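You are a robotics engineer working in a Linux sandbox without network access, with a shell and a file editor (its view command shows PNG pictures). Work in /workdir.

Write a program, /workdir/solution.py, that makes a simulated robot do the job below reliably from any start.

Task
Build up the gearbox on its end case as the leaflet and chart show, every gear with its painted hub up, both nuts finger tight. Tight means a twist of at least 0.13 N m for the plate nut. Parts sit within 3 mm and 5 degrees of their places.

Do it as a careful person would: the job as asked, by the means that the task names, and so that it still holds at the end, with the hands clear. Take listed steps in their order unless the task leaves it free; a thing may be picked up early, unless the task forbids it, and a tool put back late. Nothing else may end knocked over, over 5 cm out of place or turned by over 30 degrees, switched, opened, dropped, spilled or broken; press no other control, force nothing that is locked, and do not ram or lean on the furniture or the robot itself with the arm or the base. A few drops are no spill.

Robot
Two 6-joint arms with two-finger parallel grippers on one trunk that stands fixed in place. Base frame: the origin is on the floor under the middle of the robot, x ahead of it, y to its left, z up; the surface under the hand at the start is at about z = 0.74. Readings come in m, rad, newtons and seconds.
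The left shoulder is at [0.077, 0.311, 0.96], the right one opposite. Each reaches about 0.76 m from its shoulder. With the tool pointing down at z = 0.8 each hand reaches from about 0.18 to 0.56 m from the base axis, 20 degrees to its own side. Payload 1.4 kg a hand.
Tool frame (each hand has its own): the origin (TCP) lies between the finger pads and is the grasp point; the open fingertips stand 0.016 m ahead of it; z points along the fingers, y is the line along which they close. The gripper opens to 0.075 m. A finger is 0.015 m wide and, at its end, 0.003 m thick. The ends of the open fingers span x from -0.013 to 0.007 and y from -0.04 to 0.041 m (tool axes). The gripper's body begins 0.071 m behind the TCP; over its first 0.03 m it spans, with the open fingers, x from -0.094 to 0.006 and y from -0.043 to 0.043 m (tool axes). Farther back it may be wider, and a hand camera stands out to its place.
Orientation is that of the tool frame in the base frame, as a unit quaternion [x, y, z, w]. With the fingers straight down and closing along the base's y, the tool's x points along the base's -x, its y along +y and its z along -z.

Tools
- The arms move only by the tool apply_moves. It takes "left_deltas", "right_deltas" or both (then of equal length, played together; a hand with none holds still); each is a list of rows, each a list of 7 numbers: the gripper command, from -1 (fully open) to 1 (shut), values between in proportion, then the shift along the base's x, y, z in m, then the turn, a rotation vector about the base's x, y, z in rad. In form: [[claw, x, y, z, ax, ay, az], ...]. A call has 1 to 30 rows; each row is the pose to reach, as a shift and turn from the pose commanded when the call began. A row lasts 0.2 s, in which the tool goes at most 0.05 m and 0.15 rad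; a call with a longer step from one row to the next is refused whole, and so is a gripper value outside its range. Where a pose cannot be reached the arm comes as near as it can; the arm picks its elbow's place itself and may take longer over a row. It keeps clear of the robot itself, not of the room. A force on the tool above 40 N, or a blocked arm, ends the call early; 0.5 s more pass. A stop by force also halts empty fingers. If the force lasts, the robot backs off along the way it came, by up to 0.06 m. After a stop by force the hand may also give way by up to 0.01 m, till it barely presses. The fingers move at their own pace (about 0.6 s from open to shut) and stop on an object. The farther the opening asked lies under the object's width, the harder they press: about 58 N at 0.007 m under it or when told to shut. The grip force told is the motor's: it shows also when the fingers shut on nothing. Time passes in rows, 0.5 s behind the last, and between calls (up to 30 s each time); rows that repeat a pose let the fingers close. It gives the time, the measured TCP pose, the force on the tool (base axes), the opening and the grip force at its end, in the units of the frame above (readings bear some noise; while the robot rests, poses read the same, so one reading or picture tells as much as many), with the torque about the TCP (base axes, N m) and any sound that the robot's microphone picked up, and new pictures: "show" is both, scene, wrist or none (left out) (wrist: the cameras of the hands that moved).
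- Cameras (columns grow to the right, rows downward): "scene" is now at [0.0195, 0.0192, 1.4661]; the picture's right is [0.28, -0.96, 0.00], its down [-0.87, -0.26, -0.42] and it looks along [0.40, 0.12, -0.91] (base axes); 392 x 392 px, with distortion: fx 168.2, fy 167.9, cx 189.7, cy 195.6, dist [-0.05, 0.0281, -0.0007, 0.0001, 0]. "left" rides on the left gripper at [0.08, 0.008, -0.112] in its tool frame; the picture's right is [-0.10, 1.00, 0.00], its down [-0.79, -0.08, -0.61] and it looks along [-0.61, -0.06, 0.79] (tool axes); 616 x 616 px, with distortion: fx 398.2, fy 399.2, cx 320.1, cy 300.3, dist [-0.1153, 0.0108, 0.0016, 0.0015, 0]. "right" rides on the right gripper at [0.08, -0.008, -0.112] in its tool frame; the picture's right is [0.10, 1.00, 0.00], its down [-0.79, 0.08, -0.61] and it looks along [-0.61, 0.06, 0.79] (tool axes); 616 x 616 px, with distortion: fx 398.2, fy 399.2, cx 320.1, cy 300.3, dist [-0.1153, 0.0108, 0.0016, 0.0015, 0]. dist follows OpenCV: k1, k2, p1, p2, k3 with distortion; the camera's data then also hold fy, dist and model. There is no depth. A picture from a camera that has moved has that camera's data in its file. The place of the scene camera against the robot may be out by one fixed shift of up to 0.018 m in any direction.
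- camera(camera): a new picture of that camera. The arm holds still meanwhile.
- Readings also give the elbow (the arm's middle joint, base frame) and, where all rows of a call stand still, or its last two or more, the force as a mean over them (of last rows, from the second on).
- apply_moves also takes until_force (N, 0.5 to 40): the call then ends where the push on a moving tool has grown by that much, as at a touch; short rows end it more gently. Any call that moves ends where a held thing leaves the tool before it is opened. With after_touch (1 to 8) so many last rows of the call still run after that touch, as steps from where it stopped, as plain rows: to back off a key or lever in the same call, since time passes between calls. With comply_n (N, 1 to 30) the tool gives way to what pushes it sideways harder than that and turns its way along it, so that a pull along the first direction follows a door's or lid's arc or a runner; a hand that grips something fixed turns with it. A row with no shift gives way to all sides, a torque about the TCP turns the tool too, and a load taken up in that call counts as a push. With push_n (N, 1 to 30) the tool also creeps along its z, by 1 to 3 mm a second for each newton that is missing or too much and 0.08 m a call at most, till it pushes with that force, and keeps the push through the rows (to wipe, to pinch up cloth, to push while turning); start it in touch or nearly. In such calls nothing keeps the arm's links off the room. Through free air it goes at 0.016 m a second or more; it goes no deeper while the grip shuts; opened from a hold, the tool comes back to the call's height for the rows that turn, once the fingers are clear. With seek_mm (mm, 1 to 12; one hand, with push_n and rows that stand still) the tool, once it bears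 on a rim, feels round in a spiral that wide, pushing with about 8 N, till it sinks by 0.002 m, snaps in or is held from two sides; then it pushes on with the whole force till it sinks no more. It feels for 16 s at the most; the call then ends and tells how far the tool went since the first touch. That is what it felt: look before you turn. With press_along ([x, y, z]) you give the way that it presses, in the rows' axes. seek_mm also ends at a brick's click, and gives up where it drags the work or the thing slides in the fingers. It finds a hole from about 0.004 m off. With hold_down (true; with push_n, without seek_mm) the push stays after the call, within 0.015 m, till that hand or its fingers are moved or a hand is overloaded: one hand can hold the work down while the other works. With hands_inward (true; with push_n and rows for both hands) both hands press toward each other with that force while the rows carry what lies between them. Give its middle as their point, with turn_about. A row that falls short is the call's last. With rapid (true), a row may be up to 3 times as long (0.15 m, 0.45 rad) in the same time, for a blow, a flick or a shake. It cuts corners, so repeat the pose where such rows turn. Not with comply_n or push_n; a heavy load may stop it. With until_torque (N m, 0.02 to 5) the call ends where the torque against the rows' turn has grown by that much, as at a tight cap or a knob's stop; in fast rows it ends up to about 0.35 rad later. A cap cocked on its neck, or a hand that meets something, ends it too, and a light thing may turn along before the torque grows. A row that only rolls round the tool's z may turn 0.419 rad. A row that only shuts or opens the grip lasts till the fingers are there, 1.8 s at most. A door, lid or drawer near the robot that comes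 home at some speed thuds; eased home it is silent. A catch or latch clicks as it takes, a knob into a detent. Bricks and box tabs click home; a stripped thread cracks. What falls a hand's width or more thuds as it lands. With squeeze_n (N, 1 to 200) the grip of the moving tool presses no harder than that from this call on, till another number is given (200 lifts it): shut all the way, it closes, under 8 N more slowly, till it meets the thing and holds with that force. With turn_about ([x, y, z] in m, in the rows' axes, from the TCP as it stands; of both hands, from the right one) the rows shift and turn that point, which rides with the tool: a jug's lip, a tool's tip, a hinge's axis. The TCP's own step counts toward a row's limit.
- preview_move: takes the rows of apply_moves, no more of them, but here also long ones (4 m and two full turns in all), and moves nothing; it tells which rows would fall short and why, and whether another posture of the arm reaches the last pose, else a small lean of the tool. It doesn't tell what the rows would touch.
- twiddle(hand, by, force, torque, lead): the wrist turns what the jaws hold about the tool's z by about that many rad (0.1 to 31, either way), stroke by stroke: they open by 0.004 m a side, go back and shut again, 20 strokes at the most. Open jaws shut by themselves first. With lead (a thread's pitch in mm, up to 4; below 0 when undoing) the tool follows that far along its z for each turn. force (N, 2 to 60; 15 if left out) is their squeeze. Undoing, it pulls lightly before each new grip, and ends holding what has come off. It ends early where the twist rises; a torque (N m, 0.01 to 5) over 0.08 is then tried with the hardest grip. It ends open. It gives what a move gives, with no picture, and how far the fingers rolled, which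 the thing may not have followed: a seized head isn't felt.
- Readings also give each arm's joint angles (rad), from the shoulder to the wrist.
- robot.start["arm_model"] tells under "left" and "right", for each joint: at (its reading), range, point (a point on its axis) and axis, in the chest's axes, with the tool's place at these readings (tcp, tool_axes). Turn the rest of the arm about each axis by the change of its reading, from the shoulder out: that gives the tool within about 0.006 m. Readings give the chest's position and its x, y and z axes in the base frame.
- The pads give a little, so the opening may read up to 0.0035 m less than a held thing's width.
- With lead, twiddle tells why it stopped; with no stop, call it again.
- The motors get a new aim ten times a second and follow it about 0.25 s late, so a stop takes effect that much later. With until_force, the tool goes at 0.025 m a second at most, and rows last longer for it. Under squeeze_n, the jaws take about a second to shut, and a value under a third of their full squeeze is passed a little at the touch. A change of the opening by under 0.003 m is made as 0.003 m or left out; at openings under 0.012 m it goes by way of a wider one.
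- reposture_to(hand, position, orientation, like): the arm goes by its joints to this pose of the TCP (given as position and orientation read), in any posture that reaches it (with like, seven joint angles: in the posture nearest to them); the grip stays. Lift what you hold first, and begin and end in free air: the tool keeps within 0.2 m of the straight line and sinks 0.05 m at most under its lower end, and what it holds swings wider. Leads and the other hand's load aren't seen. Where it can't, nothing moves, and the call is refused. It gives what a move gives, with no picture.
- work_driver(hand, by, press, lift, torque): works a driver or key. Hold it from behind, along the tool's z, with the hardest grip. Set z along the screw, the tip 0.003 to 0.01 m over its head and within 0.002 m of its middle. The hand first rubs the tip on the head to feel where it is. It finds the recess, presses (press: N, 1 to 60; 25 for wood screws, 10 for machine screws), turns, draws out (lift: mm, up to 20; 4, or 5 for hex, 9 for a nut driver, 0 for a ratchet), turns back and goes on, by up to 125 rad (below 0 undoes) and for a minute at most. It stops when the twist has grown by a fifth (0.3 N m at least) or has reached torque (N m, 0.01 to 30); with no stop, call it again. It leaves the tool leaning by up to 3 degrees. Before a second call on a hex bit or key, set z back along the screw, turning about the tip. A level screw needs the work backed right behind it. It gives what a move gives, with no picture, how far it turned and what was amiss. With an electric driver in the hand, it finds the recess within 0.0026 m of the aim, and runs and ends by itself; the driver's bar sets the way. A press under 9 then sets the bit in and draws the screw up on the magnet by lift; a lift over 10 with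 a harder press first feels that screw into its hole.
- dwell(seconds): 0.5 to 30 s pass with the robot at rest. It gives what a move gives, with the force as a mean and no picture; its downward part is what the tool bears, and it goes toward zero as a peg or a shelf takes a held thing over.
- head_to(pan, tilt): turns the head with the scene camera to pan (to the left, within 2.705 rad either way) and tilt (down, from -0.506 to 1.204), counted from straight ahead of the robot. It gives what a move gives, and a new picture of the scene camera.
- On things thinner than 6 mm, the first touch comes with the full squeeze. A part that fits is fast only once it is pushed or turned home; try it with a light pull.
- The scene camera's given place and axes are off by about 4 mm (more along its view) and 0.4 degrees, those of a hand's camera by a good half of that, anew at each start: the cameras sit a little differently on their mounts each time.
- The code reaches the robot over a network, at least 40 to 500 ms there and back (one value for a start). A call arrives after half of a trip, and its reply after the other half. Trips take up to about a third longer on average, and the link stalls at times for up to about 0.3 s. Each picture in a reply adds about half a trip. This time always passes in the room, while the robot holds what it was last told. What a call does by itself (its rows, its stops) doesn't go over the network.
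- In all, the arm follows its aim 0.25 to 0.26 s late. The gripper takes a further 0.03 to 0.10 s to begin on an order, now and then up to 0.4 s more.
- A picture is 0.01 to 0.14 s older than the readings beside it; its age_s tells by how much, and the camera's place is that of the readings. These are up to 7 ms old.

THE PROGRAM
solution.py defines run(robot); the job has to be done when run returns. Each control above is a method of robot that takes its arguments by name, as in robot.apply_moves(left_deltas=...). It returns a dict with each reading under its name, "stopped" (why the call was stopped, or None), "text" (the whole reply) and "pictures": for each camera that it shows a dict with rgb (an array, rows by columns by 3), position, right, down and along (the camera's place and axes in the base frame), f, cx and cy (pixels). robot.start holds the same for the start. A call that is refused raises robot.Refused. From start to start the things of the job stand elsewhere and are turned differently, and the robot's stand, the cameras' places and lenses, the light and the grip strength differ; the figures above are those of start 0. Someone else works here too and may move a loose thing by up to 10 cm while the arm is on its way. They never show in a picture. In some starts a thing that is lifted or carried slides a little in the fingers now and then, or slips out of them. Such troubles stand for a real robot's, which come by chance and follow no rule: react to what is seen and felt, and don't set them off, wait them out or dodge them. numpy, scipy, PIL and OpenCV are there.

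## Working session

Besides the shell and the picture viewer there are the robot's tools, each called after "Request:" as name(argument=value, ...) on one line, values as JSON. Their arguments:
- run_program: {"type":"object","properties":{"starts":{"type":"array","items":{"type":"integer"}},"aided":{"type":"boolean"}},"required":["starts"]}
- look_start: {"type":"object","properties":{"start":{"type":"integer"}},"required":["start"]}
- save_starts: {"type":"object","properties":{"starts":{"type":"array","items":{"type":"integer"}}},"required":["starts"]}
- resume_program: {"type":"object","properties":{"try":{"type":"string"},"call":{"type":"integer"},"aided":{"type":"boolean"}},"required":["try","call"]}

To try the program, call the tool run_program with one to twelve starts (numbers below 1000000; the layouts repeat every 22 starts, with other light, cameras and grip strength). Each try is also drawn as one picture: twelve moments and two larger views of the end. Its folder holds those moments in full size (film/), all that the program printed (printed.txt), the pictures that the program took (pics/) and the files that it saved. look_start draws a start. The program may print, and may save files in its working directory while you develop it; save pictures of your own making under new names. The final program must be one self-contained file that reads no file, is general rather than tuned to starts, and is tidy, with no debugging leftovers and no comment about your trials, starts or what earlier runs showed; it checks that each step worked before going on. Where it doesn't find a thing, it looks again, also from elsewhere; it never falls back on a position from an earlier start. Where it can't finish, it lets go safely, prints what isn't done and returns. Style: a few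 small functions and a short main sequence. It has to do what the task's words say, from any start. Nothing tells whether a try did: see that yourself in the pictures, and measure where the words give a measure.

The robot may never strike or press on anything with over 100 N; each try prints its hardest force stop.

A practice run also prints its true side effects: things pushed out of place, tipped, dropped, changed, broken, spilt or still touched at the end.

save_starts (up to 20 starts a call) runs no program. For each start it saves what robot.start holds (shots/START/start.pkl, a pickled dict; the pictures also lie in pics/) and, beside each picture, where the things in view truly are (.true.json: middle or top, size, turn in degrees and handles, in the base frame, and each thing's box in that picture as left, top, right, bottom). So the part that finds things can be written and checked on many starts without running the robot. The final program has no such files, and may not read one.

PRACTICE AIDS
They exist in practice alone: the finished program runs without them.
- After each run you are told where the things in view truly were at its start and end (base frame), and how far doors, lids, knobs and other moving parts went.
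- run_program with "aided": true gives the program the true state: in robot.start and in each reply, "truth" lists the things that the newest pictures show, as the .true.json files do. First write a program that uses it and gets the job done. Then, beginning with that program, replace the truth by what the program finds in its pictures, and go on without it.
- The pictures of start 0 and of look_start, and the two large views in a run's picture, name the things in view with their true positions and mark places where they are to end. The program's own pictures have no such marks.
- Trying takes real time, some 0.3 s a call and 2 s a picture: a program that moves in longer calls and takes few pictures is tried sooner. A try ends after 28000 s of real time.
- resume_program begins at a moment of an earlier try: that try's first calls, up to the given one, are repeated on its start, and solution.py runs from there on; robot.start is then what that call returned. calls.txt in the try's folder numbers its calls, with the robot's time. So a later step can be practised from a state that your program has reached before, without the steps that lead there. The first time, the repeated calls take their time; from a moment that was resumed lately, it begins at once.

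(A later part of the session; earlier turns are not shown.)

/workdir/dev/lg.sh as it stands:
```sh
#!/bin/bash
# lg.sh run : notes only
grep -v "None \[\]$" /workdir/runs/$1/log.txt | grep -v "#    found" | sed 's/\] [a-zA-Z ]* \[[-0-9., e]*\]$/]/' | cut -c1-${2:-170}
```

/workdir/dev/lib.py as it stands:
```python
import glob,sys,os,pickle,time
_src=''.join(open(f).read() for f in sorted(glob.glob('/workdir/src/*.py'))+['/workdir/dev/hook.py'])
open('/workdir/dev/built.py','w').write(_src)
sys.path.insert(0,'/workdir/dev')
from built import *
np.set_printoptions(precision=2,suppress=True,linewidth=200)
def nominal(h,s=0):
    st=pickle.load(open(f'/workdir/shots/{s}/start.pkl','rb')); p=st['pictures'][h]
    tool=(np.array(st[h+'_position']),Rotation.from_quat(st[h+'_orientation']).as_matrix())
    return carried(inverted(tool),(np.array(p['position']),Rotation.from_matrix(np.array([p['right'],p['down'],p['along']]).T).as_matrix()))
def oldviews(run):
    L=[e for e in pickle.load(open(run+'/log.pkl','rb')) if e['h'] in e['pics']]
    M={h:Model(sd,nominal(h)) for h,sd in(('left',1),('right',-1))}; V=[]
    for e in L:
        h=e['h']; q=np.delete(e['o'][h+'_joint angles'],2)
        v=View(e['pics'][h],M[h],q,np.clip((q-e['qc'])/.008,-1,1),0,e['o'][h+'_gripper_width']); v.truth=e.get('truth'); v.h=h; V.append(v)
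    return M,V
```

Request:
run_program(starts=[44,45,46,47,48,49,50,51,52,53,23,37])

```text
start 44: the program ran to its end; ended at 867 s after 336 calls; force stops 0; side effects: none; picture: runs/042_start44/film.png
truly, at the start (base frame, m): eighteen tooth gear middle [0.594, 0.49, 0.75], turned -88.0 degrees; forty tooth gear middle [0.47, 0.716, 0.75], turned -24.0 degrees; twenty-three tooth gear middle [0.406, 0.601, 0.75], turned -47.0 degrees; spacer sleeve middle [0.394, -0.055, 0.745], turned -145.0 degrees; synchro hub middle [0.575, -0.233, 0.745], turned -58.0 degrees; twenty-three tooth gear middle [0.26, 0.323, 0.75], turned 103.0 degrees; thirty-five tooth gear middle [0.306, 0.508, 0.75], turned 41.0 degrees; spacer sleeve middle [0.267, -0.258, 0.745], turned 68.0 degrees; spacer sleeve middle [0.394, -0.133, 0.745], turned 134.0 degrees; twenty-seven tooth gear middle [0.291, 0.631, 0.75], turned 57.0 degrees; thirty-one tooth gear middle [0.414, 0.49, 0.75], turned 100.0 degrees; spacer sleeve middle [0.258, 0.039, 0.745], turned 49.0 degrees; synchro hub middle [0.26, -0.166, 0.745], turned -34.0 degrees; thirty-one tooth gear middle [0.566, 0.388, 0.75], turned 22.0 degrees; twenty-seven tooth gear middle [0.436, 0.395, 0.75], turned 158.0 degrees; sealed bearing middle [0.361, -0.214, 0.746], turned -64.0 degrees
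truly, at the end (base frame, m): eighteen tooth gear middle [0.4, 0.239, 0.78], turned 174.0 degrees; forty tooth gear middle [0.4, 0.181, 0.78], turned -47.0 degrees; twenty-three tooth gear middle [0.365, 0.259, 0.78], turned -88.0 degrees; synchro hub middle [0.4, 0.181, 0.855], turned -11.0 degrees; twenty-three tooth gear middle [0.4, 0.239, 0.81], turned 169.0 degrees; thirty-five tooth gear middle [0.4, 0.181, 0.81], turned 14.0 degrees; twenty-seven tooth gear middle [0.4, 0.239, 0.84], turned -22.0 degrees; thirty-one tooth gear middle [0.4, 0.181, 0.84], turned 75.0 degrees; thirty-one tooth gear middle [0.4, 0.239, 0.87], turned 2.0 degrees; twenty-seven tooth gear middle [0.4, 0.181, 0.87], turned 125.0 degrees; sealed bearing middle [0.4, 0.181, 0.887], turned -47.0 degrees; sealed bearing middle [0.4, 0.239, 0.886], turned -40.0 degrees; bearing plate middle [0.4, 0.21, 0.892], turned 90.0 degrees; plate nut middle [0.391, 0.014, 0.747], turned -134.0 degrees; plate nut middle [0.626, -0.07, 0.747], turned -79.0 degrees
STUCK the plate does not go down to its seat
built 17 t 866.6

start 45: the program ran to its end; ended at 1587 s after 620 calls; force stops 0; side effects: none; picture: runs/042_start45/film.png
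truly, at the start (base frame, m): eighteen tooth gear middle [0.58, 0.442, 0.75], turned -43.0 degrees; forty tooth gear middle [0.624, 0.552, 0.75], turned -16.0 degrees; twenty-three tooth gear middle [0.475, 0.555, 0.75], turned 100.0 degrees; spacer sleeve middle [0.714, -0.192, 0.745], turned 141.0 degrees; synchro hub middle [0.494, -0.241, 0.745], turned 75.0 degrees; twenty-three tooth gear middle [0.369, 0.268, 0.75], turned 17.0 degrees; thirty-five tooth gear middle [0.373, 0.4, 0.75], turned 39.0 degrees; spacer sleeve middle [0.376, -0.207, 0.745], turned -38.0 degrees; spacer sleeve middle [0.569, -0.254, 0.745], turned -171.0 degrees; twenty-seven tooth gear middle [0.387, 0.526, 0.75], turned -144.0 degrees; thirty-one tooth gear middle [0.479, 0.413, 0.75], turned 104.0 degrees; spacer sleeve middle [0.594, -0.148, 0.745], turned 4.0 degrees; synchro hub middle [0.424, -0.426, 0.745], turned 41.0 degrees; thirty-one tooth gear middle [0.592, 0.335, 0.75], turned 85.0 degrees; twenty-seven tooth gear middle [0.5, 0.327, 0.75], turned 175.0 degrees; sealed bearing middle [0.358, -0.088, 0.746], turned 63.0 degrees
truly, at the end (base frame, m): eighteen tooth gear middle [0.501, 0.139, 0.78], turned -57.0 degrees; forty tooth gear middle [0.5, 0.081, 0.78], turned -27.0 degrees; twenty-three tooth gear middle [0.465, 0.16, 0.78], turned 62.0 degrees; synchro hub middle [0.5, 0.081, 0.795], turned 128.0 degrees; twenty-three tooth gear middle [0.5, 0.139, 0.81], turned 30.0 degrees; thirty-five tooth gear middle [0.5, 0.081, 0.81], turned 34.0 degrees; twenty-seven tooth gear middle [0.5, 0.081, 0.87], turned 154.0 degrees; thirty-one tooth gear middle [0.5, 0.081, 0.84], turned 48.0 degrees; synchro hub middle [0.5, 0.081, 0.855], turned 105.0 degrees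; thirty-one tooth gear middle [0.5, 0.139, 0.87], turned 61.0 degrees; twenty-seven tooth gear middle [0.5, 0.139, 0.84], turned 132.0 degrees; sealed bearing middle [0.5, 0.081, 0.886], turned 98.0 degrees; sealed bearing middle [0.5, 0.139, 0.886], turned 8.0 degrees; bearing plate middle [0.5, 0.11, 0.888], turned 90.0 degrees; plate nut middle [0.5, 0.202, 0.899], turned 58.0 degrees; plate nut middle [0.5, 0.018, 0.899], turned -137.0 degrees
  ! 200 stopped in row 6 (right hand): the held thing left the tool; the commanded pose is now the
Trying again: the brass hub slipped out
built 20 t 1587.0

start 46: the program ran to its end; ended at 1447 s after 586 calls; force stops 0; side effects: none; picture: runs/042_start46/film.png
truly, at the start (base frame, m): eighteen tooth gear middle [0.667, 0.381, 0.75], turned -109.0 degrees; forty tooth gear middle [0.604, 0.468, 0.75], turned -90.0 degrees; twenty-three tooth gear middle [0.479, 0.456, 0.75], turned 66.0 degrees; synchro hub middle [0.543, -0.334, 0.745], turned 161.0 degrees; twenty-three tooth gear middle [0.365, 0.173, 0.75], turned -6.0 degrees; thirty-five tooth gear middle [0.394, 0.353, 0.75], turned 41.0 degrees; spacer sleeve middle [0.351, -0.268, 0.745], turned -160.0 degrees; spacer sleeve middle [0.472, -0.351, 0.745], turned 68.0 degrees; twenty-seven tooth gear middle [0.357, 0.456, 0.75], turned 75.0 degrees; thirty-one tooth gear middle [0.556, 0.362, 0.75], turned 88.0 degrees; spacer sleeve middle [0.341, -0.051, 0.745], turned 70.0 degrees; synchro hub middle [0.633, -0.268, 0.745], turned -98.0 degrees; thirty-one tooth gear middle [0.687, 0.209, 0.75], turned -39.0 degrees; twenty-seven tooth gear middle [0.578, 0.244, 0.75], turned 155.0 degrees; sealed bearing middle [0.409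, -0.352, 0.746], turned 149.0 degrees; sealed bearing middle [0.45, -0.23, 0.746], turned 84.0 degrees
truly, at the end (base frame, m): eighteen tooth gear middle [0.5, 0.088, 0.78], turned -127.0 degrees; forty tooth gear middle [0.5, 0.031, 0.78], turned -106.0 degrees; twenty-three tooth gear middle [0.464, 0.109, 0.78], turned 28.0 degrees; synchro hub middle [0.5, 0.031, 0.795], turned -122.0 degrees; twenty-three tooth gear middle [0.5, 0.089, 0.81], turned 7.0 degrees; thirty-five tooth gear middle [0.5, 0.031, 0.81], turned 33.0 degrees; twenty-seven tooth gear middle [0.5, 0.031, 0.87], turned 16.0 degrees; thirty-one tooth gear middle [0.5, 0.031, 0.84], turned 72.0 degrees; synchro hub middle [0.5, 0.031, 0.855], turned -56.0 degrees; thirty-one tooth gear middle [0.5, 0.088, 0.87], turned -56.0 degrees; twenty-seven tooth gear middle [0.5, 0.089, 0.84], turned 135.0 degrees; sealed bearing middle [0.5, 0.089, 0.886], turned -159.0 degrees; sealed bearing middle [0.5, 0.031, 0.886], turned 112.0 degrees; bearing plate middle [0.499, 0.06, 0.888], turned 90.0 degrees; plate nut middle [0.5, -0.032, 0.899], turned 32.0 degrees; plate nut middle [0.5, 0.152, 0.899], turned -122.0 degrees
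Trying again: the sleeve cannot be brought to its place in this hold
built 20 t 1447.5

start 47: the program ran to its end; ended at 1192 s after 467 calls; force stops 0; side effects: none; picture: runs/042_start47/film.png
truly, at the start (base frame, m): eighteen tooth gear middle [0.677, 0.279, 0.75], turned -100.0 degrees; forty tooth gear middle [0.609, 0.517, 0.75], turned 58.0 degrees; twenty-three tooth gear middle [0.499, 0.561, 0.75], turned -61.0 degrees; spacer sleeve middle [0.496, -0.074, 0.745], turned 110.0 degrees; synchro hub middle [0.531, -0.258, 0.745], turned -105.0 degrees; twenty-three tooth gear middle [0.434, 0.281, 0.75], turned -118.0 degrees; thirty-five tooth gear middle [0.401, 0.377, 0.75], turned 33.0 degrees; spacer sleeve middle [0.356, -0.102, 0.745], turned 82.0 degrees; spacer sleeve middle [0.358, 0.043, 0.745], turned 150.0 degrees; twenty-seven tooth gear middle [0.384, 0.479, 0.75], turned 57.0 degrees; thirty-one tooth gear middle [0.558, 0.402, 0.75], turned 116.0 degrees; spacer sleeve middle [0.355, -0.383, 0.745], turned 8.0 degrees; synchro hub middle [0.529, -0.37, 0.745], turned -134.0 degrees; thirty-one tooth gear middle [0.692, 0.157, 0.75], turned -165.0 degrees; twenty-seven tooth gear middle [0.569, 0.303, 0.75], turned 174.0 degrees; sealed bearing middle [0.381, -0.226, 0.746], turned -178.0 degrees
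truly, at the end (base frame, m): eighteen tooth gear middle [0.5, 0.139, 0.78], turned -117.0 degrees; forty tooth gear middle [0.5, 0.081, 0.78], turned 38.0 degrees; twenty-three tooth gear middle [0.5, 0.138, 0.81], turned -101.0 degrees; synchro hub middle [0.5, 0.081, 0.795], turned -87.0 degrees; twenty-three tooth gear middle [0.465, 0.159, 0.78], turned -127.0 degrees; thirty-five tooth gear middle [0.5, 0.081, 0.81], turned 23.0 degrees; spacer sleeve middle [0.5, 0.139, 0.795], turned 123.0 degrees; twenty-seven tooth gear middle [0.5, 0.081, 0.87], turned 1.0 degrees; thirty-one tooth gear middle [0.5, 0.081, 0.84], turned 92.0 degrees; synchro hub middle [0.5, 0.081, 0.855], turned -90.0 degrees; thirty-one tooth gear middle [0.5, 0.139, 0.87], turned -171.0 degrees; twenty-seven tooth gear middle [0.5, 0.138, 0.84], turned 146.0 degrees; sealed bearing middle [0.5, 0.081, 0.886], turned -148.0 degrees; sealed bearing middle [0.5, 0.139, 0.887], turned 136.0 degrees; bearing plate middle [0.5, 0.109, 0.891], turned 90.0 degrees; plate nut middle [0.608, -0.245, 0.747], turned 114.0 degrees
  ! 53 stopped in row 6 (left hand): the held thing left the tool; the commanded pose is now the 
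Trying again: the white gear slipped out
Trying again: the brass hub is not where it seemed to be
Trying again: the brass hub cannot be brought to its place in this hold
  ! 103 stopped in row 6 (left hand): the held thing left the tool; the commanded pose is now the 
Trying again: the brass hub slipped out
  ! 199 stopped in row 7 (left hand): the held thing left the tool; the commanded pose is now the 
Trying again: the blue gear slipped out
Trying again: the brass hub cannot be brought to its place in this hold
  ! 262 stopped in row 11 (left hand): the held thing left the tool; the commanded pose is now the
Trying again: the brass hub slipped out
  ! 376 stopped in row 26 (right hand): the held thing left the tool; the commanded pose is now th
Trying again: the bearing slipped out
STUCK the plate does not go down to its seat
built 17 t 1191.5

start 48: the program ran to its end; ended at 1673 s after 612 calls; force stops 0; side effects: none; picture: runs/042_start48/film.png
truly, at the start (base frame, m): eighteen tooth gear middle [0.67, 0.36, 0.75], turned 179.0 degrees; forty tooth gear middle [0.593, 0.623, 0.75], turned 120.0 degrees; twenty-three tooth gear middle [0.403, 0.645, 0.75], turned -18.0 degrees; spacer sleeve middle [0.306, 0.113, 0.745], turned 47.0 degrees; twenty-three tooth gear middle [0.3, 0.371, 0.75], turned 53.0 degrees; thirty-five tooth gear middle [0.334, 0.507, 0.75], turned 138.0 degrees; spacer sleeve middle [0.517, -0.2, 0.745], turned -11.0 degrees; twenty-seven tooth gear middle [0.324, 0.642, 0.75], turned 81.0 degrees; thirty-one tooth gear middle [0.451, 0.489, 0.75], turned 84.0 degrees; spacer sleeve middle [0.378, -0.09, 0.745], turned -139.0 degrees; synchro hub middle [0.314, -0.201, 0.745], turned -173.0 degrees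; thirty-one tooth gear middle [0.594, 0.247, 0.75], turned 168.0 degrees; twenty-seven tooth gear middle [0.501, 0.388, 0.75], turned -104.0 degrees; sealed bearing middle [0.342, -0.28, 0.746], turned -89.0 degrees; sealed bearing middle [0.443, -0.094, 0.746], turned -126.0 degrees; bearing plate middle [0.482, 0.023, 0.745], turned 0.0 degrees
truly, at the end (base frame, m): eighteen tooth gear middle [0.45, 0.239, 0.78], turned 166.0 degrees; forty tooth gear middle [0.45, 0.181, 0.78], turned 93.0 degrees; twenty-three tooth gear middle [0.415, 0.259, 0.78], turned -63.0 degrees; twenty-three tooth gear middle [0.45, 0.239, 0.81], turned -11.0 degrees; thirty-five tooth gear middle [0.45, 0.18, 0.81], turned 99.0 degrees; twenty-seven tooth gear middle [0.45, 0.239, 0.84], turned -5.0 degrees; thirty-one tooth gear middle [0.45, 0.181, 0.84], turned 48.0 degrees; synchro hub middle [0.45, 0.181, 0.855], turned -163.0 degrees; thirty-one tooth gear middle [0.45, 0.238, 0.87], turned -166.0 degrees; twenty-seven tooth gear middle [0.45, 0.181, 0.87], turned -133.0 degrees; sealed bearing middle [0.45, 0.239, 0.886], turned -45.0 degrees; sealed bearing middle [0.45, 0.181, 0.886], turned -96.0 degrees; bearing plate middle [0.45, 0.209, 0.888], turned -90.0 degrees; plate nut middle [0.45, 0.302, 0.899], turned -159.0 degrees; plate nut middle [0.45, 0.118, 0.899], turned -125.0 degrees
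built 20 t 1673.2

start 49: the program ran to its end; ended at 1827 s after 670 calls; force stops 0; side effects: none; picture: runs/042_start49/film.png
truly, at the start (base frame, m): eighteen tooth gear middle [0.666, 0.542, 0.75], turned 30.0 degrees; forty tooth gear middle [0.592, 0.655, 0.75], turned -43.0 degrees; twenty-three tooth gear middle [0.472, 0.578, 0.75], turned -64.0 degrees; spacer sleeve middle [0.371, 0.046, 0.745], turned -57.0 degrees; synchro hub middle [0.389, -0.131, 0.745], turned -152.0 degrees; twenty-three tooth gear middle [0.412, 0.355, 0.75], turned 179.0 degrees; thirty-five tooth gear middle [0.411, 0.46, 0.75], turned -72.0 degrees; spacer sleeve middle [0.414, -0.368, 0.745], turned 43.0 degrees; spacer sleeve middle [0.709, -0.2, 0.745], turned -138.0 degrees; twenty-seven tooth gear middle [0.381, 0.562, 0.75], turned -51.0 degrees; thirty-one tooth gear middle [0.6, 0.445, 0.75], turned 69.0 degrees; spacer sleeve middle [0.705, -0.311, 0.745], turned 179.0 degrees; synchro hub middle [0.358, -0.293, 0.745], turned -141.0 degrees; thirty-one tooth gear middle [0.673, 0.335, 0.75], turned -18.0 degrees; twenty-seven tooth gear middle [0.544, 0.362, 0.75], turned 179.0 degrees; sealed bearing middle [0.588, -0.151, 0.746], turned -78.0 degrees
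truly, at the end (base frame, m): eighteen tooth gear middle [0.5, 0.189, 0.78], turned -76.0 degrees; forty tooth gear middle [0.5, 0.131, 0.78], turned -80.0 degrees; twenty-three tooth gear middle [0.464, 0.209, 0.78], turned -101.0 degrees; synchro hub middle [0.5, 0.131, 0.795], turned -173.0 degrees; twenty-three tooth gear middle [0.5, 0.189, 0.81], turned 154.0 degrees; thirty-five tooth gear middle [0.5, 0.131, 0.81], turned -102.0 degrees; twenty-seven tooth gear middle [0.5, 0.189, 0.84], turned -130.0 degrees; thirty-one tooth gear middle [0.5, 0.131, 0.84], turned 47.0 degrees; synchro hub middle [0.5, 0.131, 0.855], turned -95.0 degrees; thirty-one tooth gear middle [0.5, 0.189, 0.87], turned -32.0 degrees; twenty-seven tooth gear middle [0.5, 0.131, 0.87], turned 150.0 degrees; sealed bearing middle [0.5, 0.188, 0.886], turned -38.0 degrees; sealed bearing middle [0.5, 0.131, 0.886], turned -123.0 degrees; bearing plate middle [0.499, 0.159, 0.888], turned -90.0 degrees; plate nut middle [0.5, 0.068, 0.899], turned -130.0 degrees; plate nut middle [0.5, 0.252, 0.899], turned 79.0 degrees
  ! 158 stopped in row 27 (right hand): the held thing left the tool; the commanded pose is now th
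Trying again: the sleeve slipped out
  ! 408 stopped in row 17 (left hand): the held thing left the tool; the commanded pose is now the
Trying again: the nut slipped out
built 20 t 1826.3

start 50: the program ran to its end; ended at 1381 s after 547 calls; force stops 0; side effects: none; picture: runs/042_start50/film.png
truly, at the start (base frame, m): eighteen tooth gear middle [0.442, 0.552, 0.75], turned 156.0 degrees; forty tooth gear middle [0.282, 0.72, 0.75], turned -113.0 degrees; twenty-three tooth gear middle [0.357, 0.512, 0.75], turned 105.0 degrees; spacer sleeve middle [0.55, 0.098, 0.745], turned 18.0 degrees; twenty-three tooth gear middle [0.272, 0.348, 0.75], turned 20.0 degrees; thirty-five tooth gear middle [0.255, 0.498, 0.75], turned -69.0 degrees; spacer sleeve middle [0.303, -0.096, 0.745], turned 84.0 degrees; spacer sleeve middle [0.259, -0.168, 0.745], turned 173.0 degrees; twenty-seven tooth gear middle [0.322, 0.613, 0.75], turned 100.0 degrees; thirty-one tooth gear middle [0.53, 0.396, 0.75], turned 64.0 degrees; spacer sleeve middle [0.612, -0.127, 0.745], turned -158.0 degrees; synchro hub middle [0.492, -0.094, 0.745], turned 109.0 degrees; thirty-one tooth gear middle [0.56, 0.174, 0.75], turned 21.0 degrees; twenty-seven tooth gear middle [0.421, 0.43, 0.75], turned 133.0 degrees; sealed bearing middle [0.481, -0.174, 0.746], turned -3.0 degrees; sealed bearing middle [0.572, -0.194, 0.746], turned -7.0 degrees
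truly, at the end (base frame, m): eighteen tooth gear middle [0.4, 0.239, 0.78], turned 113.0 degrees; forty tooth gear middle [0.4, 0.181, 0.78], turned -168.0 degrees; twenty-three tooth gear middle [0.365, 0.26, 0.78], turned 56.0 degrees; synchro hub middle [0.4, 0.181, 0.855], turned -28.0 degrees; twenty-three tooth gear middle [0.4, 0.239, 0.81], turned -57.0 degrees; thirty-five tooth gear middle [0.4, 0.181, 0.81], turned -133.0 degrees; twenty-seven tooth gear middle [0.4, 0.239, 0.84], turned 26.0 degrees; thirty-one tooth gear middle [0.4, 0.181, 0.84], turned 49.0 degrees; synchro hub middle [0.4, 0.181, 0.795], turned 87.0 degrees; thirty-one tooth gear middle [0.4, 0.239, 0.87], turned 41.0 degrees; twenty-seven tooth gear middle [0.4, 0.181, 0.87], turned 95.0 degrees; sealed bearing middle [0.4, 0.239, 0.886], turned 12.0 degrees; sealed bearing middle [0.4, 0.181, 0.886], turned 35.0 degrees; bearing plate middle [0.401, 0.21, 0.888], turned -90.0 degrees; plate nut middle [0.4, 0.118, 0.899], turned 112.0 degrees; plate nut middle [0.4, 0.302, 0.899], turned 87.0 degrees
built 20 t 1380.7

start 51: the program ran to its end; ended at 1724 s after 595 calls; force stops 0; side effects: none; picture: runs/042_start51/film.png
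truly, at the start (base frame, m): eighteen tooth gear middle [0.625, 0.402, 0.75], turned 149.0 degrees; forty tooth gear middle [0.633, 0.612, 0.75], turned 158.0 degrees; twenty-three tooth gear middle [0.512, 0.588, 0.75], turned -38.0 degrees; spacer sleeve middle [0.378, 0.188, 0.745], turned -80.0 degrees; twenty-three tooth gear middle [0.447, 0.35, 0.75], turned -11.0 degrees; thirty-five tooth gear middle [0.417, 0.458, 0.75], turned 11.0 degrees; spacer sleeve middle [0.373, 0.053, 0.745], turned 117.0 degrees; spacer sleeve middle [0.354, -0.218, 0.745], turned -139.0 degrees; twenty-seven tooth gear middle [0.366, 0.575, 0.75], turned 92.0 degrees; thirty-one tooth gear middle [0.544, 0.448, 0.75], turned 100.0 degrees; spacer sleeve middle [0.396, -0.125, 0.745], turned -115.0 degrees; synchro hub middle [0.711, 0.093, 0.745], turned 132.0 degrees; thirty-one tooth gear middle [0.653, 0.292, 0.75], turned 120.0 degrees; twenty-seven tooth gear middle [0.542, 0.341, 0.75], turned 164.0 degrees; sealed bearing middle [0.33, -0.143, 0.746], turned 98.0 degrees; sealed bearing middle [0.422, -0.027, 0.746], turned -132.0 degrees
truly, at the end (base frame, m): eighteen tooth gear middle [0.5, 0.189, 0.78], turned 132.0 degrees; forty tooth gear middle [0.5, 0.131, 0.78], turned 123.0 degrees; twenty-three tooth gear middle [0.5, 0.189, 0.81], turned -79.0 degrees; synchro hub middle [0.5, 0.131, 0.795], turned -79.0 degrees; twenty-three tooth gear middle [0.464, 0.21, 0.78], turned -31.0 degrees; thirty-five tooth gear middle [0.5, 0.131, 0.81], turned -12.0 degrees; twenty-seven tooth gear middle [0.5, 0.189, 0.84], turned 13.0 degrees; thirty-one tooth gear middle [0.5, 0.131, 0.84], turned 77.0 degrees; synchro hub middle [0.5, 0.131, 0.855], turned 122.0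 degrees; thirty-one tooth gear middle [0.5, 0.189, 0.87], turned 114.0 degrees; twenty-seven tooth gear middle [0.5, 0.131, 0.87], turned 139.0 degrees; sealed bearing middle [0.5, 0.189, 0.886], turned 127.0 degrees; sealed bearing middle [0.5, 0.131, 0.886], turned -111.0 degrees; bearing plate middle [0.5, 0.161, 0.888], turned -90.0 degrees; plate nut middle [0.5, 0.068, 0.899], turned 110.0 degrees; plate nut middle [0.5, 0.252, 0.899], turned 140.0 degrees
built 20 t 1723.7

start 52: the program ran to its end; ended at 1470 s after 574 calls; force stops 0; side effects: none; picture: runs/042_start52/film.png
truly, at the start (base frame, m): eighteen tooth gear middle [0.582, 0.22, 0.75], turned 62.0 degrees; forty tooth gear middle [0.644, 0.413, 0.75], turned -104.0 degrees; twenty-three tooth gear middle [0.524, 0.423, 0.75], turned -44.0 degrees; spacer sleeve middle [0.449, -0.456, 0.745], turned -121.0 degrees; synchro hub middle [0.569, -0.42, 0.745], turned -167.0 degrees; twenty-three tooth gear middle [0.355, 0.176, 0.75], turned 33.0 degrees; thirty-five tooth gear middle [0.397, 0.303, 0.75], turned 107.0 degrees; spacer sleeve middle [0.405, -0.315, 0.745], turned -75.0 degrees; spacer sleeve middle [0.717, -0.224, 0.745], turned 3.0 degrees; twenty-seven tooth gear middle [0.421, 0.426, 0.75], turned 104.0 degrees; thirty-one tooth gear middle [0.583, 0.311, 0.75], turned -4.0 degrees; spacer sleeve middle [0.482, -0.321, 0.745], turned -50.0 degrees; synchro hub middle [0.368, -0.011, 0.745], turned -100.0 degrees; thirty-one tooth gear middle [0.653, -0.072, 0.75], turned -87.0 degrees; twenty-seven tooth gear middle [0.507, 0.215, 0.75], turned 23.0 degrees; sealed bearing middle [0.344, -0.251, 0.746], turned 25.0 degrees
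truly, at the end (base frame, m): eighteen tooth gear middle [0.5, 0.039, 0.78], turned -5.0 degrees; forty tooth gear middle [0.5, -0.019, 0.78], turned -122.0 degrees; twenty-three tooth gear middle [0.465, 0.059, 0.78], turned -76.0 degrees; synchro hub middle [0.5, -0.019, 0.795], turned -77.0 degrees; twenty-three tooth gear middle [0.5, 0.039, 0.81], turned 52.0 degrees; thirty-five tooth gear middle [0.5, -0.019, 0.81], turned 107.0 degrees; twenty-seven tooth gear middle [0.5, -0.019, 0.87], turned 47.0 degrees; thirty-one tooth gear middle [0.5, -0.019, 0.84], turned -64.0 degrees; spacer sleeve middle [0.5, 0.039, 0.795], turned -27.0 degrees; synchro hub middle [0.5, -0.019, 0.855], turned -96.0 degrees; thirty-one tooth gear middle [0.5, 0.039, 0.87], turned -71.0 degrees; twenty-seven tooth gear middle [0.5, 0.039, 0.84], turned -20.0 degrees; sealed bearing middle [0.5, -0.019, 0.886], turned 48.0 degrees; sealed bearing middle [0.5, 0.039, 0.886], turned 37.0 degrees; bearing plate middle [0.5, 0.01, 0.888], turned -90.0 degrees; plate nut middle [0.5, -0.082, 0.899], turned -24.0 degrees
  ! 570 ["right hand out of reach, approached as far as the arm can: row 1 (row 1: the arm can't t
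built 20 t 1470.1

start 53: the program ran to its end; ended at 1674 s after 669 calls; force stops 0; side effects: none; picture: runs/042_start53/film.png
truly, at the start (base frame, m): eighteen tooth gear middle [0.688, 0.424, 0.75], turned -87.0 degrees; forty tooth gear middle [0.62, 0.515, 0.75], turned 107.0 degrees; twenty-three tooth gear middle [0.488, 0.517, 0.75], turned 113.0 degrees; spacer sleeve middle [0.502, -0.068, 0.745], turned -82.0 degrees; synchro hub middle [0.651, -0.283, 0.745], turned 39.0 degrees; twenty-three tooth gear middle [0.378, 0.297, 0.75], turned 25.0 degrees; thirty-five tooth gear middle [0.415, 0.394, 0.75], turned 166.0 degrees; spacer sleeve middle [0.569, -0.231, 0.745], turned -140.0 degrees; spacer sleeve middle [0.347, -0.185, 0.745], turned -106.0 degrees; twenty-seven tooth gear middle [0.412, 0.55, 0.75], turned 89.0 degrees; thirty-one tooth gear middle [0.635, 0.342, 0.75], turned 73.0 degrees; spacer sleeve middle [0.4, -0.423, 0.745], turned 67.0 degrees; synchro hub middle [0.463, -0.307, 0.745], turned 111.0 degrees; thirty-one tooth gear middle [0.647, 0.18, 0.75], turned -163.0 degrees; twenty-seven tooth gear middle [0.54, 0.341, 0.75], turned 172.0 degrees; sealed bearing middle [0.367, 0.082, 0.746], turned 42.0 degrees
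truly, at the end (base frame, m): eighteen tooth gear middle [0.5, 0.139, 0.78], turned -113.0 degrees; forty tooth gear middle [0.5, 0.081, 0.78], turned 89.0 degrees; twenty-three tooth gear middle [0.464, 0.16, 0.78], turned 78.0 degrees; synchro hub middle [0.5, 0.081, 0.795], turned 81.0 degrees; twenty-three tooth gear middle [0.5, 0.139, 0.81], turned 11.0 degrees; thirty-five tooth gear middle [0.5, 0.081, 0.81], turned 153.0 degrees; twenty-seven tooth gear middle [0.5, 0.081, 0.87], turned 26.0 degrees; thirty-one tooth gear middle [0.5, 0.081, 0.84], turned 64.0 degrees; synchro hub middle [0.5, 0.081, 0.855], turned 149.0 degrees; thirty-one tooth gear middle [0.5, 0.139, 0.87], turned -158.0 degrees; twenty-seven tooth gear middle [0.5, 0.139, 0.84], turned 139.0 degrees; sealed bearing middle [0.5, 0.081, 0.886], turned 56.0 degrees; sealed bearing middle [0.5, 0.139, 0.886], turned 89.0 degrees; bearing plate middle [0.499, 0.11, 0.888], turned -90.0 degrees; plate nut middle [0.5, 0.018, 0.899], turned 46.0 degrees; plate nut middle [0.5, 0.202, 0.899], turned 17.0 degrees
Trying again: the brass hub cannot be brought to its place in this hold
  ! 227 stopped in row 9 (right hand): the held thing left the tool; the commanded pose is now the
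Trying again: the sleeve slipped out
  ! 290 stopped in row 6 (left hand): the held thing left the tool; the commanded pose is now the 
Trying again: the bearing slipped out
  ! 405 stopped in row 7 (left hand): the held thing left the tool; the commanded pose is now the 
Trying again: the nut slipped out
Trying again: the nut cannot be brought to its place in this hold
built 20 t 1674.2

start 23: the program ran to its end; ended at 973 s after 384 calls; force stops 0; side effects: none; picture: runs/042_start23/film.png
truly, at the start (base frame, m): forty tooth gear middle [0.624, 0.552, 0.75], turned -16.0 degrees; twenty-three tooth gear middle [0.475, 0.555, 0.75], turned 100.0 degrees; spacer sleeve middle [0.714, -0.192, 0.745], turned 141.0 degrees; synchro hub middle [0.494, -0.241, 0.745], turned 75.0 degrees; twenty-three tooth gear middle [0.369, 0.268, 0.75], turned 17.0 degrees; thirty-five tooth gear middle [0.373, 0.4, 0.75], turned 39.0 degrees; spacer sleeve middle [0.376, -0.207, 0.745], turned -38.0 degrees; spacer sleeve middle [0.569, -0.254, 0.745], turned -171.0 degrees; twenty-seven tooth gear middle [0.387, 0.526, 0.75], turned -144.0 degrees; thirty-one tooth gear middle [0.479, 0.413, 0.75], turned 104.0 degrees; spacer sleeve middle [0.594, -0.148, 0.745], turned 4.0 degrees; synchro hub middle [0.424, -0.426, 0.745], turned 41.0 degrees; thirty-one tooth gear middle [0.592, 0.335, 0.75], turned 85.0 degrees; twenty-seven tooth gear middle [0.5, 0.327, 0.75], turned 175.0 degrees; sealed bearing middle [0.358, -0.088, 0.746], turned 63.0 degrees; sealed bearing middle [0.565, -0.431, 0.746], turned -31.0 degrees
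truly, at the end (base frame, m): eighteen tooth gear middle [0.5, 0.139, 0.78], turned -132.0 degrees; forty tooth gear middle [0.5, 0.081, 0.78], turned -33.0 degrees; twenty-three tooth gear middle [0.464, 0.159, 0.78], turned 48.0 degrees; synchro hub middle [0.5, 0.081, 0.795], turned 126.0 degrees; twenty-three tooth gear middle [0.5, 0.139, 0.81], turned 25.0 degrees; thirty-five tooth gear middle [0.5, 0.081, 0.81], turned 32.0 degrees; spacer sleeve middle [0.5, 0.139, 0.795], turned 7.0 degrees; twenty-seven tooth gear middle [0.5, 0.081, 0.87], turned 161.0 degrees; thirty-one tooth gear middle [0.5, 0.081, 0.84], turned 92.0 degrees; synchro hub middle [0.5, 0.081, 0.855], turned 109.0 degrees; thirty-one tooth gear middle [0.5, 0.139, 0.87], turned 68.0 degrees; twenty-seven tooth gear middle [0.5, 0.139, 0.84], turned 136.0 degrees; sealed bearing middle [0.5, 0.081, 0.887], turned 89.0 degrees; sealed bearing middle [0.5, 0.139, 0.886], turned 69.0 degrees; bearing plate middle [0.5, 0.11, 0.891], turned 90.0 degrees; plate nut middle [0.433, -0.163, 0.747], turned -16.0 degrees
Trying again: the sleeve is not where it seemed to be
STUCK the plate does not go down to its seat
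built 17 t 973.3

start 37: the program ran to its end; ended at 1577 s after 635 calls; force stops 0; side effects: none; picture: runs/042_start37/film.png
truly, at the start (base frame, m): eighteen tooth gear middle [0.548, 0.486, 0.75], turned 29.0 degrees; forty tooth gear middle [0.526, 0.64, 0.75], turned 20.0 degrees; twenty-three tooth gear middle [0.4, 0.579, 0.75], turned -46.0 degrees; spacer sleeve middle [0.239, 0.19, 0.745], turned 25.0 degrees; synchro hub middle [0.418, -0.247, 0.745], turned 81.0 degrees; twenty-three tooth gear middle [0.271, 0.315, 0.75], turned 145.0 degrees; thirty-five tooth gear middle [0.305, 0.519, 0.75], turned 150.0 degrees; spacer sleeve middle [0.618, -0.051, 0.745], turned -52.0 degrees; spacer sleeve middle [0.355, -0.177, 0.745], turned -161.0 degrees; thirty-one tooth gear middle [0.421, 0.489, 0.75], turned 106.0 degrees; spacer sleeve middle [0.296, -0.047, 0.745], turned -122.0 degrees; synchro hub middle [0.559, 0.158, 0.745], turned -73.0 degrees; thirty-one tooth gear middle [0.52, 0.262, 0.75], turned -131.0 degrees; twenty-seven tooth gear middle [0.468, 0.383, 0.75], turned -106.0 degrees; sealed bearing middle [0.291, -0.253, 0.746], turned -45.0 degrees; sealed bearing middle [0.54, 0.079, 0.746], turned 121.0 degrees
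truly, at the end (base frame, m): eighteen tooth gear middle [0.4, 0.239, 0.78], turned 9.0 degrees; forty tooth gear middle [0.4, 0.181, 0.78], turned -13.0 degrees; twenty-three tooth gear middle [0.364, 0.259, 0.78], turned -121.0 degrees; synchro hub middle [0.4, 0.181, 0.855], turned 144.0 degrees; twenty-three tooth gear middle [0.4, 0.239, 0.81], turned 70.0 degrees; thirty-five tooth gear middle [0.4, 0.181, 0.81], turned 94.0 degrees; twenty-seven tooth gear middle [0.4, 0.239, 0.84], turned 166.0 degrees; thirty-one tooth gear middle [0.4, 0.181, 0.84], turned 72.0 degrees; thirty-one tooth gear middle [0.4, 0.239, 0.87], turned -106.0 degrees; twenty-seven tooth gear middle [0.4, 0.181, 0.87], turned -138.0 degrees; sealed bearing middle [0.4, 0.239, 0.886], turned -13.0 degrees; sealed bearing middle [0.4, 0.181, 0.886], turned 97.0 degrees; bearing plate middle [0.399, 0.21, 0.888], turned 90.0 degrees; plate nut middle [0.4, 0.118, 0.899], turned 179.0 degrees; plate nut middle [0.4, 0.302, 0.899], turned 19.0 degrees
Trying again: the sleeve is not where it seemed to be
Trying again: the brass hub cannot be brought to its place in this hold
built 20 t 1577.1
```

```bash
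cd /workdir && for s in 44 47 23 45; do echo == $s; dev/lg.sh 042_start$s 120 | grep "^#" | awk '/> plate/{buf=""} {buf=buf"\n"$0} /STUCK|> nut/{if(!d){print buf; d=1}}' | grep -v "loc \|landed" | sed 's/  */ /g'; done
```

```text
== 44

# > plate left True cost 1.3 [20. -9.] [583.3 145.9]
# see 0.77 plate [ 0.4 0. 0.1 0. -0. 11.6]
# poise [ 2.2 1.2 12.5] [ 1.3 -1.2 6. -4. -4.3 -2.6]
# poise [ 1. 0.7 12.3] [ 1.7 0.1 3.4 -0.9 -4.8 -3.3]
# down [-1.4 -1.1 -0.1 -1.8 7.5 -0.1] width 14.0 [-5.8, 3.1, 0.5]
# held 0.71 [ 0.3 -0.4 0.1 -3.8 2.1 -0.3]
# case 0.64 [ 0.1 -0.1 1. 1. 0.5 -0.7]
# poise [-0.6 0.8 7.7] [ 2.5 -0.2 1.9 -3. -4.3 -1.7]
# at [-0.4 0.1 -6.9 0.1 23.6 6.5]
# on [ 0.8 -0.4 -10.6 -2.8 4.8 3. ] [2.8, -1.8, -1.5]
# seat 0.58 [ -1. 0.4 6.8 -20. 0. -0. ]
# press [ 0.7 -0.3 3.7 1.6 -3.2 0. ] [-1.2, -1.4, 4.9]
# press [ 0.6 -1.1 3.3 1.2 -2.1 -1.9] [-1.4, -0.5, 6.4]
# press [ 0.6 -1.3 3.3 0.4 -2. -5.5] [0.0, -0.3, 10.2]
# press [ 0.6 -0.8 3.3 0.2 -2. -2.6] [-1.5, -0.7, 7.1]
# press [-0. -1.7 6.1 -7.6 -0.6 -2. ] [-0.7, 0.1, 7.4]
# press [ 0.3 -1.2 3.6 -8.4 -3.7 0. ] [-0.8, 0.0, 7.9]
# press [ 0.2 -1.4 3.6 -8.7 -3.3 -2.1] [0.2, 0.2, 9.1]
# press [ 0.5 -0.8 3.6 -9.1 -3.3 0.6] [-0.7, -0.2, 7.9]
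# case 0.41 [-0.2 0.5 0.5 1. -0.1 -1. ]
# seat 0.68 [-0.1 -0.1 5.6 -0. 0. 0. ]
# press [-0.7 -0.9 3.2 4.3 -0.4 -2.7] [-0.8, 0.3, 5.5]
# press [-0.8 -1.3 2.5 -0.3 2. -2.7] [-0.5, -1.2, 7.9]
# press [-0.7 -1.4 2.5 -0.7 1.3 -2.8] [-1.3, -0.4, 12.1]
# press [-0.8 -1.1 2.5 0.9 1.9 -2. ] [-1.0, -1.1, 10.1]
# press [ 1. -0.5 5.6 -6.5 0.3 -0.7] [0.0, 1.0, 6.4]
# press [ 0.4 -0.7 4.4 -4.9 2.6 0. ] [-1.0, 1.0, 7.1]
# press [ 0.1 -1. 2.7 -4.1 3.8 -0.2] [0.9, 0.0, 11.6]
# press [-0.2 -1.5 3.7 -6.6 -0. -0.9] [1.4, -0.4, 6.2]
# case 0.46 [-0.6 0.4 0.3 0.5 -0.2 -0.2]
# seat 0.70 [ -0.2 0. 4.6 -10. 0. 0. ]
# press [-0.1 -0. 3.1 2.7 -0.2 -3.3] [-0.2, -0.5, 3.5]
# press [-0.2 -0.3 2.7 2. 0.8 -1.6] [-2.2, 1.0, 8.0]
# press [-0.7 -1.1 1.6 -1.7 3.9 -3. ] [-0.4, 0.0, 16.6]
# press [-0.2 -1. 2.7 -1.2 1.1 -2.3] [-1.1, -0.4, 10.9]
# press [-0.1 -0.3 4.1 -5.2 2.9 -1.3] [0.2, 0.3, 5.7]
# press [-0.3 -1.5 3.4 -5.2 0.6 -2.9] [1.6, 0.7, 11.2]
# press [ 0.1 -0.2 2. -2.1 3.4 -1.2] [-1.5, 0.0, 17.7]
# press [ 0.1 -0.6 3.3 -6.1 -0.3 0.8] [1.9, -0.7, 8.3]
# case 0.47 [-0.1 0.4 0.3 0.1 -0.3 -0.2]
# seat 0.73 [ -0.3 0.3 3.9 -20. 0. 0. ]
# STUCK the plate does not go down to its seat
== 47

# > plate left True cost 1.3 [ 25. 359.9] [ 377.6 -124.6]
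# see 0.86 plate [ 0.4 1.2 -0.3 0. -0. 4.3]
# poise [-0.5 0.5 10.9] [ 1.6 2.6 2.4 -1. -0.8 0.5]
# down [-1.4 -0.8 0.9 2.3 4.1 2.2] width 13.8 [-2.7, 4.9, 1.4]
# held 0.75 [ 1.3 -0.2 -0.3 -0.4 -6.4 -2.6]
# case 0.46 [-1. 0.9 -0.2 1.1 0.4 -0.7]
# poise [ 1.3 -0.2 9.6] [ 2.2 2.5 2.7 0.5 -1.3 -0.6]
# poise [0.1 0.5 8.7] [ 2.8 3. 1.9 1.1 -0.6 0.5]
# at [ -0.6 -1.9 -10.1 1.8 19. -0.4]
# on [ -0.6 -1.9 -10.1 1.8 19. -0.4] [-4.3, 2.3, -4.0]
# seat 0.53 [ 0.9 0. 3.8 30. 0. 0. ]
# press [-0.9 0.8 5.4 2.5 -3.5 0.6] [-0.5, 0.4, 5.4]
# press [-1.5 -0.2 4.1 3.6 -3.7 -2.7] [-0.3, 0.6, 6.9]
# press [-0.9 1.3 3.4 2.1 -2.5 0.5] [-2.5, -0.1, 7.4]
# press [-1.6 -0.7 3.3 1.6 -1.3 -2.2] [-3.2, 1.7, 5.5]
# press [-0.5 -0.4 3. 0.3 2.1 -1.8] [1.5, -1.1, 6.4]
# press [-0.6 -0.2 3.3 -0.7 1.2 -1.8] [2.3, -1.8, 5.8]
# press [-0.2 -0.2 2. -0.9 1.3 -1.7] [-0.1, -0.6, 10.4]
# press [-0.4 0.2 2.8 -1.3 1.5 -1.5] [2.0, -1.6, 7.3]
# case 0.35 [ 0.3 0.5 0.6 1.1 -0.9 0.5]
# seat 0.62 [-0.9 -0.3 3.2 30. 0. -0. ]
# press [-0.1 2. 5.1 -2.7 1.2 0.8] [0.4, 0.6, 5.4]
# press [-0.3 2.5 1.8 0.8 1.2 5.6] [-0.2, 0.0, 9.6]
# press [-0.3 2.8 0.5 2.7 2.2 5.5] [-0.1, 0.7, 13.4]
# press [ 0.2 2.6 2. 1.4 -1.2 6.3] [-2.4, 1.6, 9.9]
# press [-1.3 0.4 3.1 3. 1. -1.2] [0.5, -1.4, 7.1]
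# press [-1.4 0.2 1.7 3.5 2.6 -1.8] [0.8, -0.5, 7.8]
# press [-2.2 -0.7 -0.5 4.1 7. -4.3] [-0.6, -1.0, 12.6]
# press [-1.5 0. 3.1 -1.3 -4.4 -0.7] [1.2, -0.9, 5.8]
# case 0.33 [-0.4 0.4 0.8 0.5 -0.5 0. ]
# seat 0.56 [ 0.1 0.5 3. 20. 0. -0. ]
# press [-0.1 0.5 3.3 0.1 2. 2.6] [0.2, 0.8, 3.5]
# press [ 0.4 0.4 1.6 -0.8 0.8 3.2] [1.5, 0.3, 10.8]
# press [-0.6 1.3 0.5 0.9 2.6 2.7] [2.7, 0.2, 12.3]
# press [-0.1 1.5 1. 1.7 -1.6 2.8] [-1.3, 1.4, 10.4]
# press [-0.9 0.4 2.4 5. 3.2 1.7] [3.1, -1.0, 4.5]
# press [-1.3 -0.3 2.7 1.5 0.1 -1.2] [1.6, -2.1, 7.6]
# press [-2.8 -0.3 -1.7 5. 9.5 -2.9] [-0.4, -0.4, 15.8]
# press [-1.2 -0.1 3. 1.6 -0.4 -1.8] [-2.3, -0.4, 4.3]
# case 0.33 [-0.2 0.9 0.7 -0.8 -0.5 -0.2]
# seat 0.67 [ 0.1 -0.2 2.6 30. 0. 0. ]
# STUCK the plate does not go down to its seat
== 23

# > plate left True cost 1.6 [ 30. 269.6] [ 451. -100.5]
# see 0.92 plate [ 0.2 1.9 -0.1 -0. -0. -1.9]
# poise [-0. 0.1 10.7] [ 2.1 2.3 2.5 -2.6 -3.8 2.9]
# down [-0.6 -0.2 0.6 2.3 2.8 1.7] width 13.8 [-4.2, 3.8, 0.8]
# held 0.73 [ 0.3 -0.3 0.3 -7.2 -0. -4.5]
# case 0.57 [-1.4 0.6 -0.2 0.7 0. 0.4]
# poise [-0.9 -0.6 7.7] [ 1.8 3.5 -1.1 -0. -3.4 2.3]
# at [-0.9 -1.2 -1.7 -2.2 8.7 0.9]
# on [ -0.4 -0.9 -13.4 2.5 9.5 1.5] [2.4, -1.5, -2.5]
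# seat 0.63 [ 0.1 0.4 4. -40. 0. -0. ]
# press [-0.5 -0.6 2.5 -0.1 1.4 0.3] [-0.2, 0.2, 4.1]
# press [-0.6 -0.1 2. 2.2 1.2 -2.1] [-1.0, -0.3, 8.6]
# press [-0. -1.5 2.3 0.4 -2.5 -4.6] [-0.7, -0.4, 10.5]
# press [-0.5 -1.5 2.2 0.9 -0.5 -5. ] [-1.5, 0.5, 8.9]
# press [ 0. 0.2 5.4 -1.5 -2.3 -5.7] [-0.8, -1.6, 5.5]
# press [ 0.5 -0.2 2.7 -2.7 -3.4 -6. ] [-0.1, -1.3, 8.3]
# press [-0.1 -0.8 2.2 -2.1 -3.4 -6.5] [0.0, -0.8, 9.3]
# press [ 0.6 0.3 2.7 -1.1 -4.1 -3.8] [-3.5, -0.2, 6.6]
# case 0.28 [-0.3 0.2 0.1 1.3 0.7 0.5]
# seat 0.66 [ -1.3 0.4 4.4 -10. -0. 0. ]
# press [ 0.7 -1.3 3. -5.1 -3.8 2.5] [-1.0, 0.8, 2.4]
# press [ 1.6 -0.1 1.9 -4.3 -4.8 3.8] [-0.7, 0.2, 8.0]
# press [ 0.3 -2. 0.4 -3.2 -1. -1.1] [0.0, 0.6, 11.6]
# press [ 1.2 -0.1 2.8 -5. -5. 2.4] [1.4, -1.2, 5.0]
# press [-0. -0.7 3.8 -8.1 -2.1 -2.4] [-1.0, 0.6, 2.5]
# press [ 0.3 -1.8 2.8 -8.9 -6.1 -4.3] [0.3, -0.7, 8.3]
# press [ 0.4 -0.4 0.9 -1.1 4.2 -1.6] [-2.1, 0.9, 7.5]
# press [-0.1 -2. 3.3 -7.4 -2.1 -2.8] [2.3, -2.0, 4.5]
# case 0.24 [-0.9 0.8 0.8 0.4 0.1 0.3]
# seat 0.52 [ -0.7 0.6 3.7 -10. -0. 0. ]
# press [-0.4 -0.8 2.2 -4.8 -2.8 2.7] [-0.2, -0.3, 4.2]
# press [ 0.2 0.2 1.5 -4.8 -3.7 3.4] [-2.1, -0.5, 5.7]
# press [-1.2 -0.7 0.2 2. 13. 0.8] [-2.0, 1.2, 12.5]
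# press [ 0. 0.9 2.6 -3.2 -5.1 3.9] [3.1, -1.7, 5.9]
# press [ 0.7 -1.2 3.9 -5.4 -8.7 -1.6] [0.1, 0.4, 2.2]
# press [-0.4 -2. 1.8 -5.9 -4.2 -2.7] [0.3, -0.7, 7.1]
# press [-1.3 -1.4 -0.1 1.6 6.6 -3.2] [-2.0, 0.8, 11.7]
# press [ 0. -1.8 2.6 -6.7 -8.8 -0.5] [3.0, -3.1, 6.5]
# case 0.34 [-0.8 0.7 0.4 0.7 1. -0.3]
# seat 0.74 [ -0.2 -0.1 3. -20. -0. -0. ]
# STUCK the plate does not go down to its seat
== 45

# > plate left True cost 1.5 [ 30. 269.8] [ 449.7 -100.8]
# see 0.89 plate [ 1.8 0.5 -0.4 -0. -0. 1.1]
# poise [ 1.4 1. 11.9] [ 2.6 4.4 -0.9 1.1 -3.8 1.4]
# down [-1.6 -0.2 0.6 0.3 11.4 1. ] width 13.8 [-1.5, 3.9, 1.6]
# held 0.77 [-1.3 -0.2 0.8 -2.4 -4.3 -3.6]
# case 0.71 [-0.4 0.8 -0.2 0.5 1.1 1.7]
# poise [-0.5 -0.9 7.7] [ 2.7 3.1 0.3 0.2 -2.9 2. ]
# at [-0.7 -1.1 -7.3 6. 16.7 1.2]
# on [ -0.9 -0.8 -14.8 2.2 7.7 -0.5] [3.6, -1.3, -1.3]
# seat 0.64 [ 0.3 0.7 0.2 0. 0. -0. ]
# press [-0.3 -0.8 1.1 -3.7 1.5 1.5] [-1.2, 0.3, 7.7]
# press [ 0.6 0.7 1.3 -4.1 -0.5 3.5] [-1.2, -0.2, 3.8]
# press [ 0.1 -0.4 0.1 -5.1 2.2 0.6] [-0.9, -1.1, 7.7]
# press [ 0.1 -0.1 1.2 -3.9 -0. 1.5] [3.3, -0.8, 2.5]
# press [ 0.7 0.3 1.4 -2.3 -5.5 -1.6] [0.2, -0.3, 2.5]
# press [ 1.3 -0.1 0.9 -3.3 -4. -0.9] [-3.3, 3.3, 1.1]
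# press [ 0.9 0.3 -0.2 -1.9 -1.3 3.5] [-1.2, 1.1, 5.1]
# press [ 1.5 0.2 1.2 -2.7 -4.9 3.6] [1.6, 0.1, 1.9]
# case 0.54 [0.3 1.8 0.2 1.7 2.7 1.7]
# seat 0.70 [-0.4 -0.1 -0.2 0. 0. -0. ]
# > nut left True cost 1.5 [ 30. -51.7] [ 425.9 -163.2]
```

```bash
cd /workdir && python dev/ov.py 4 190 1 $(for s in 44 47 23; do ls runs/042_start$s/*after* | tail -4; done)
```

```text
(no output)
```

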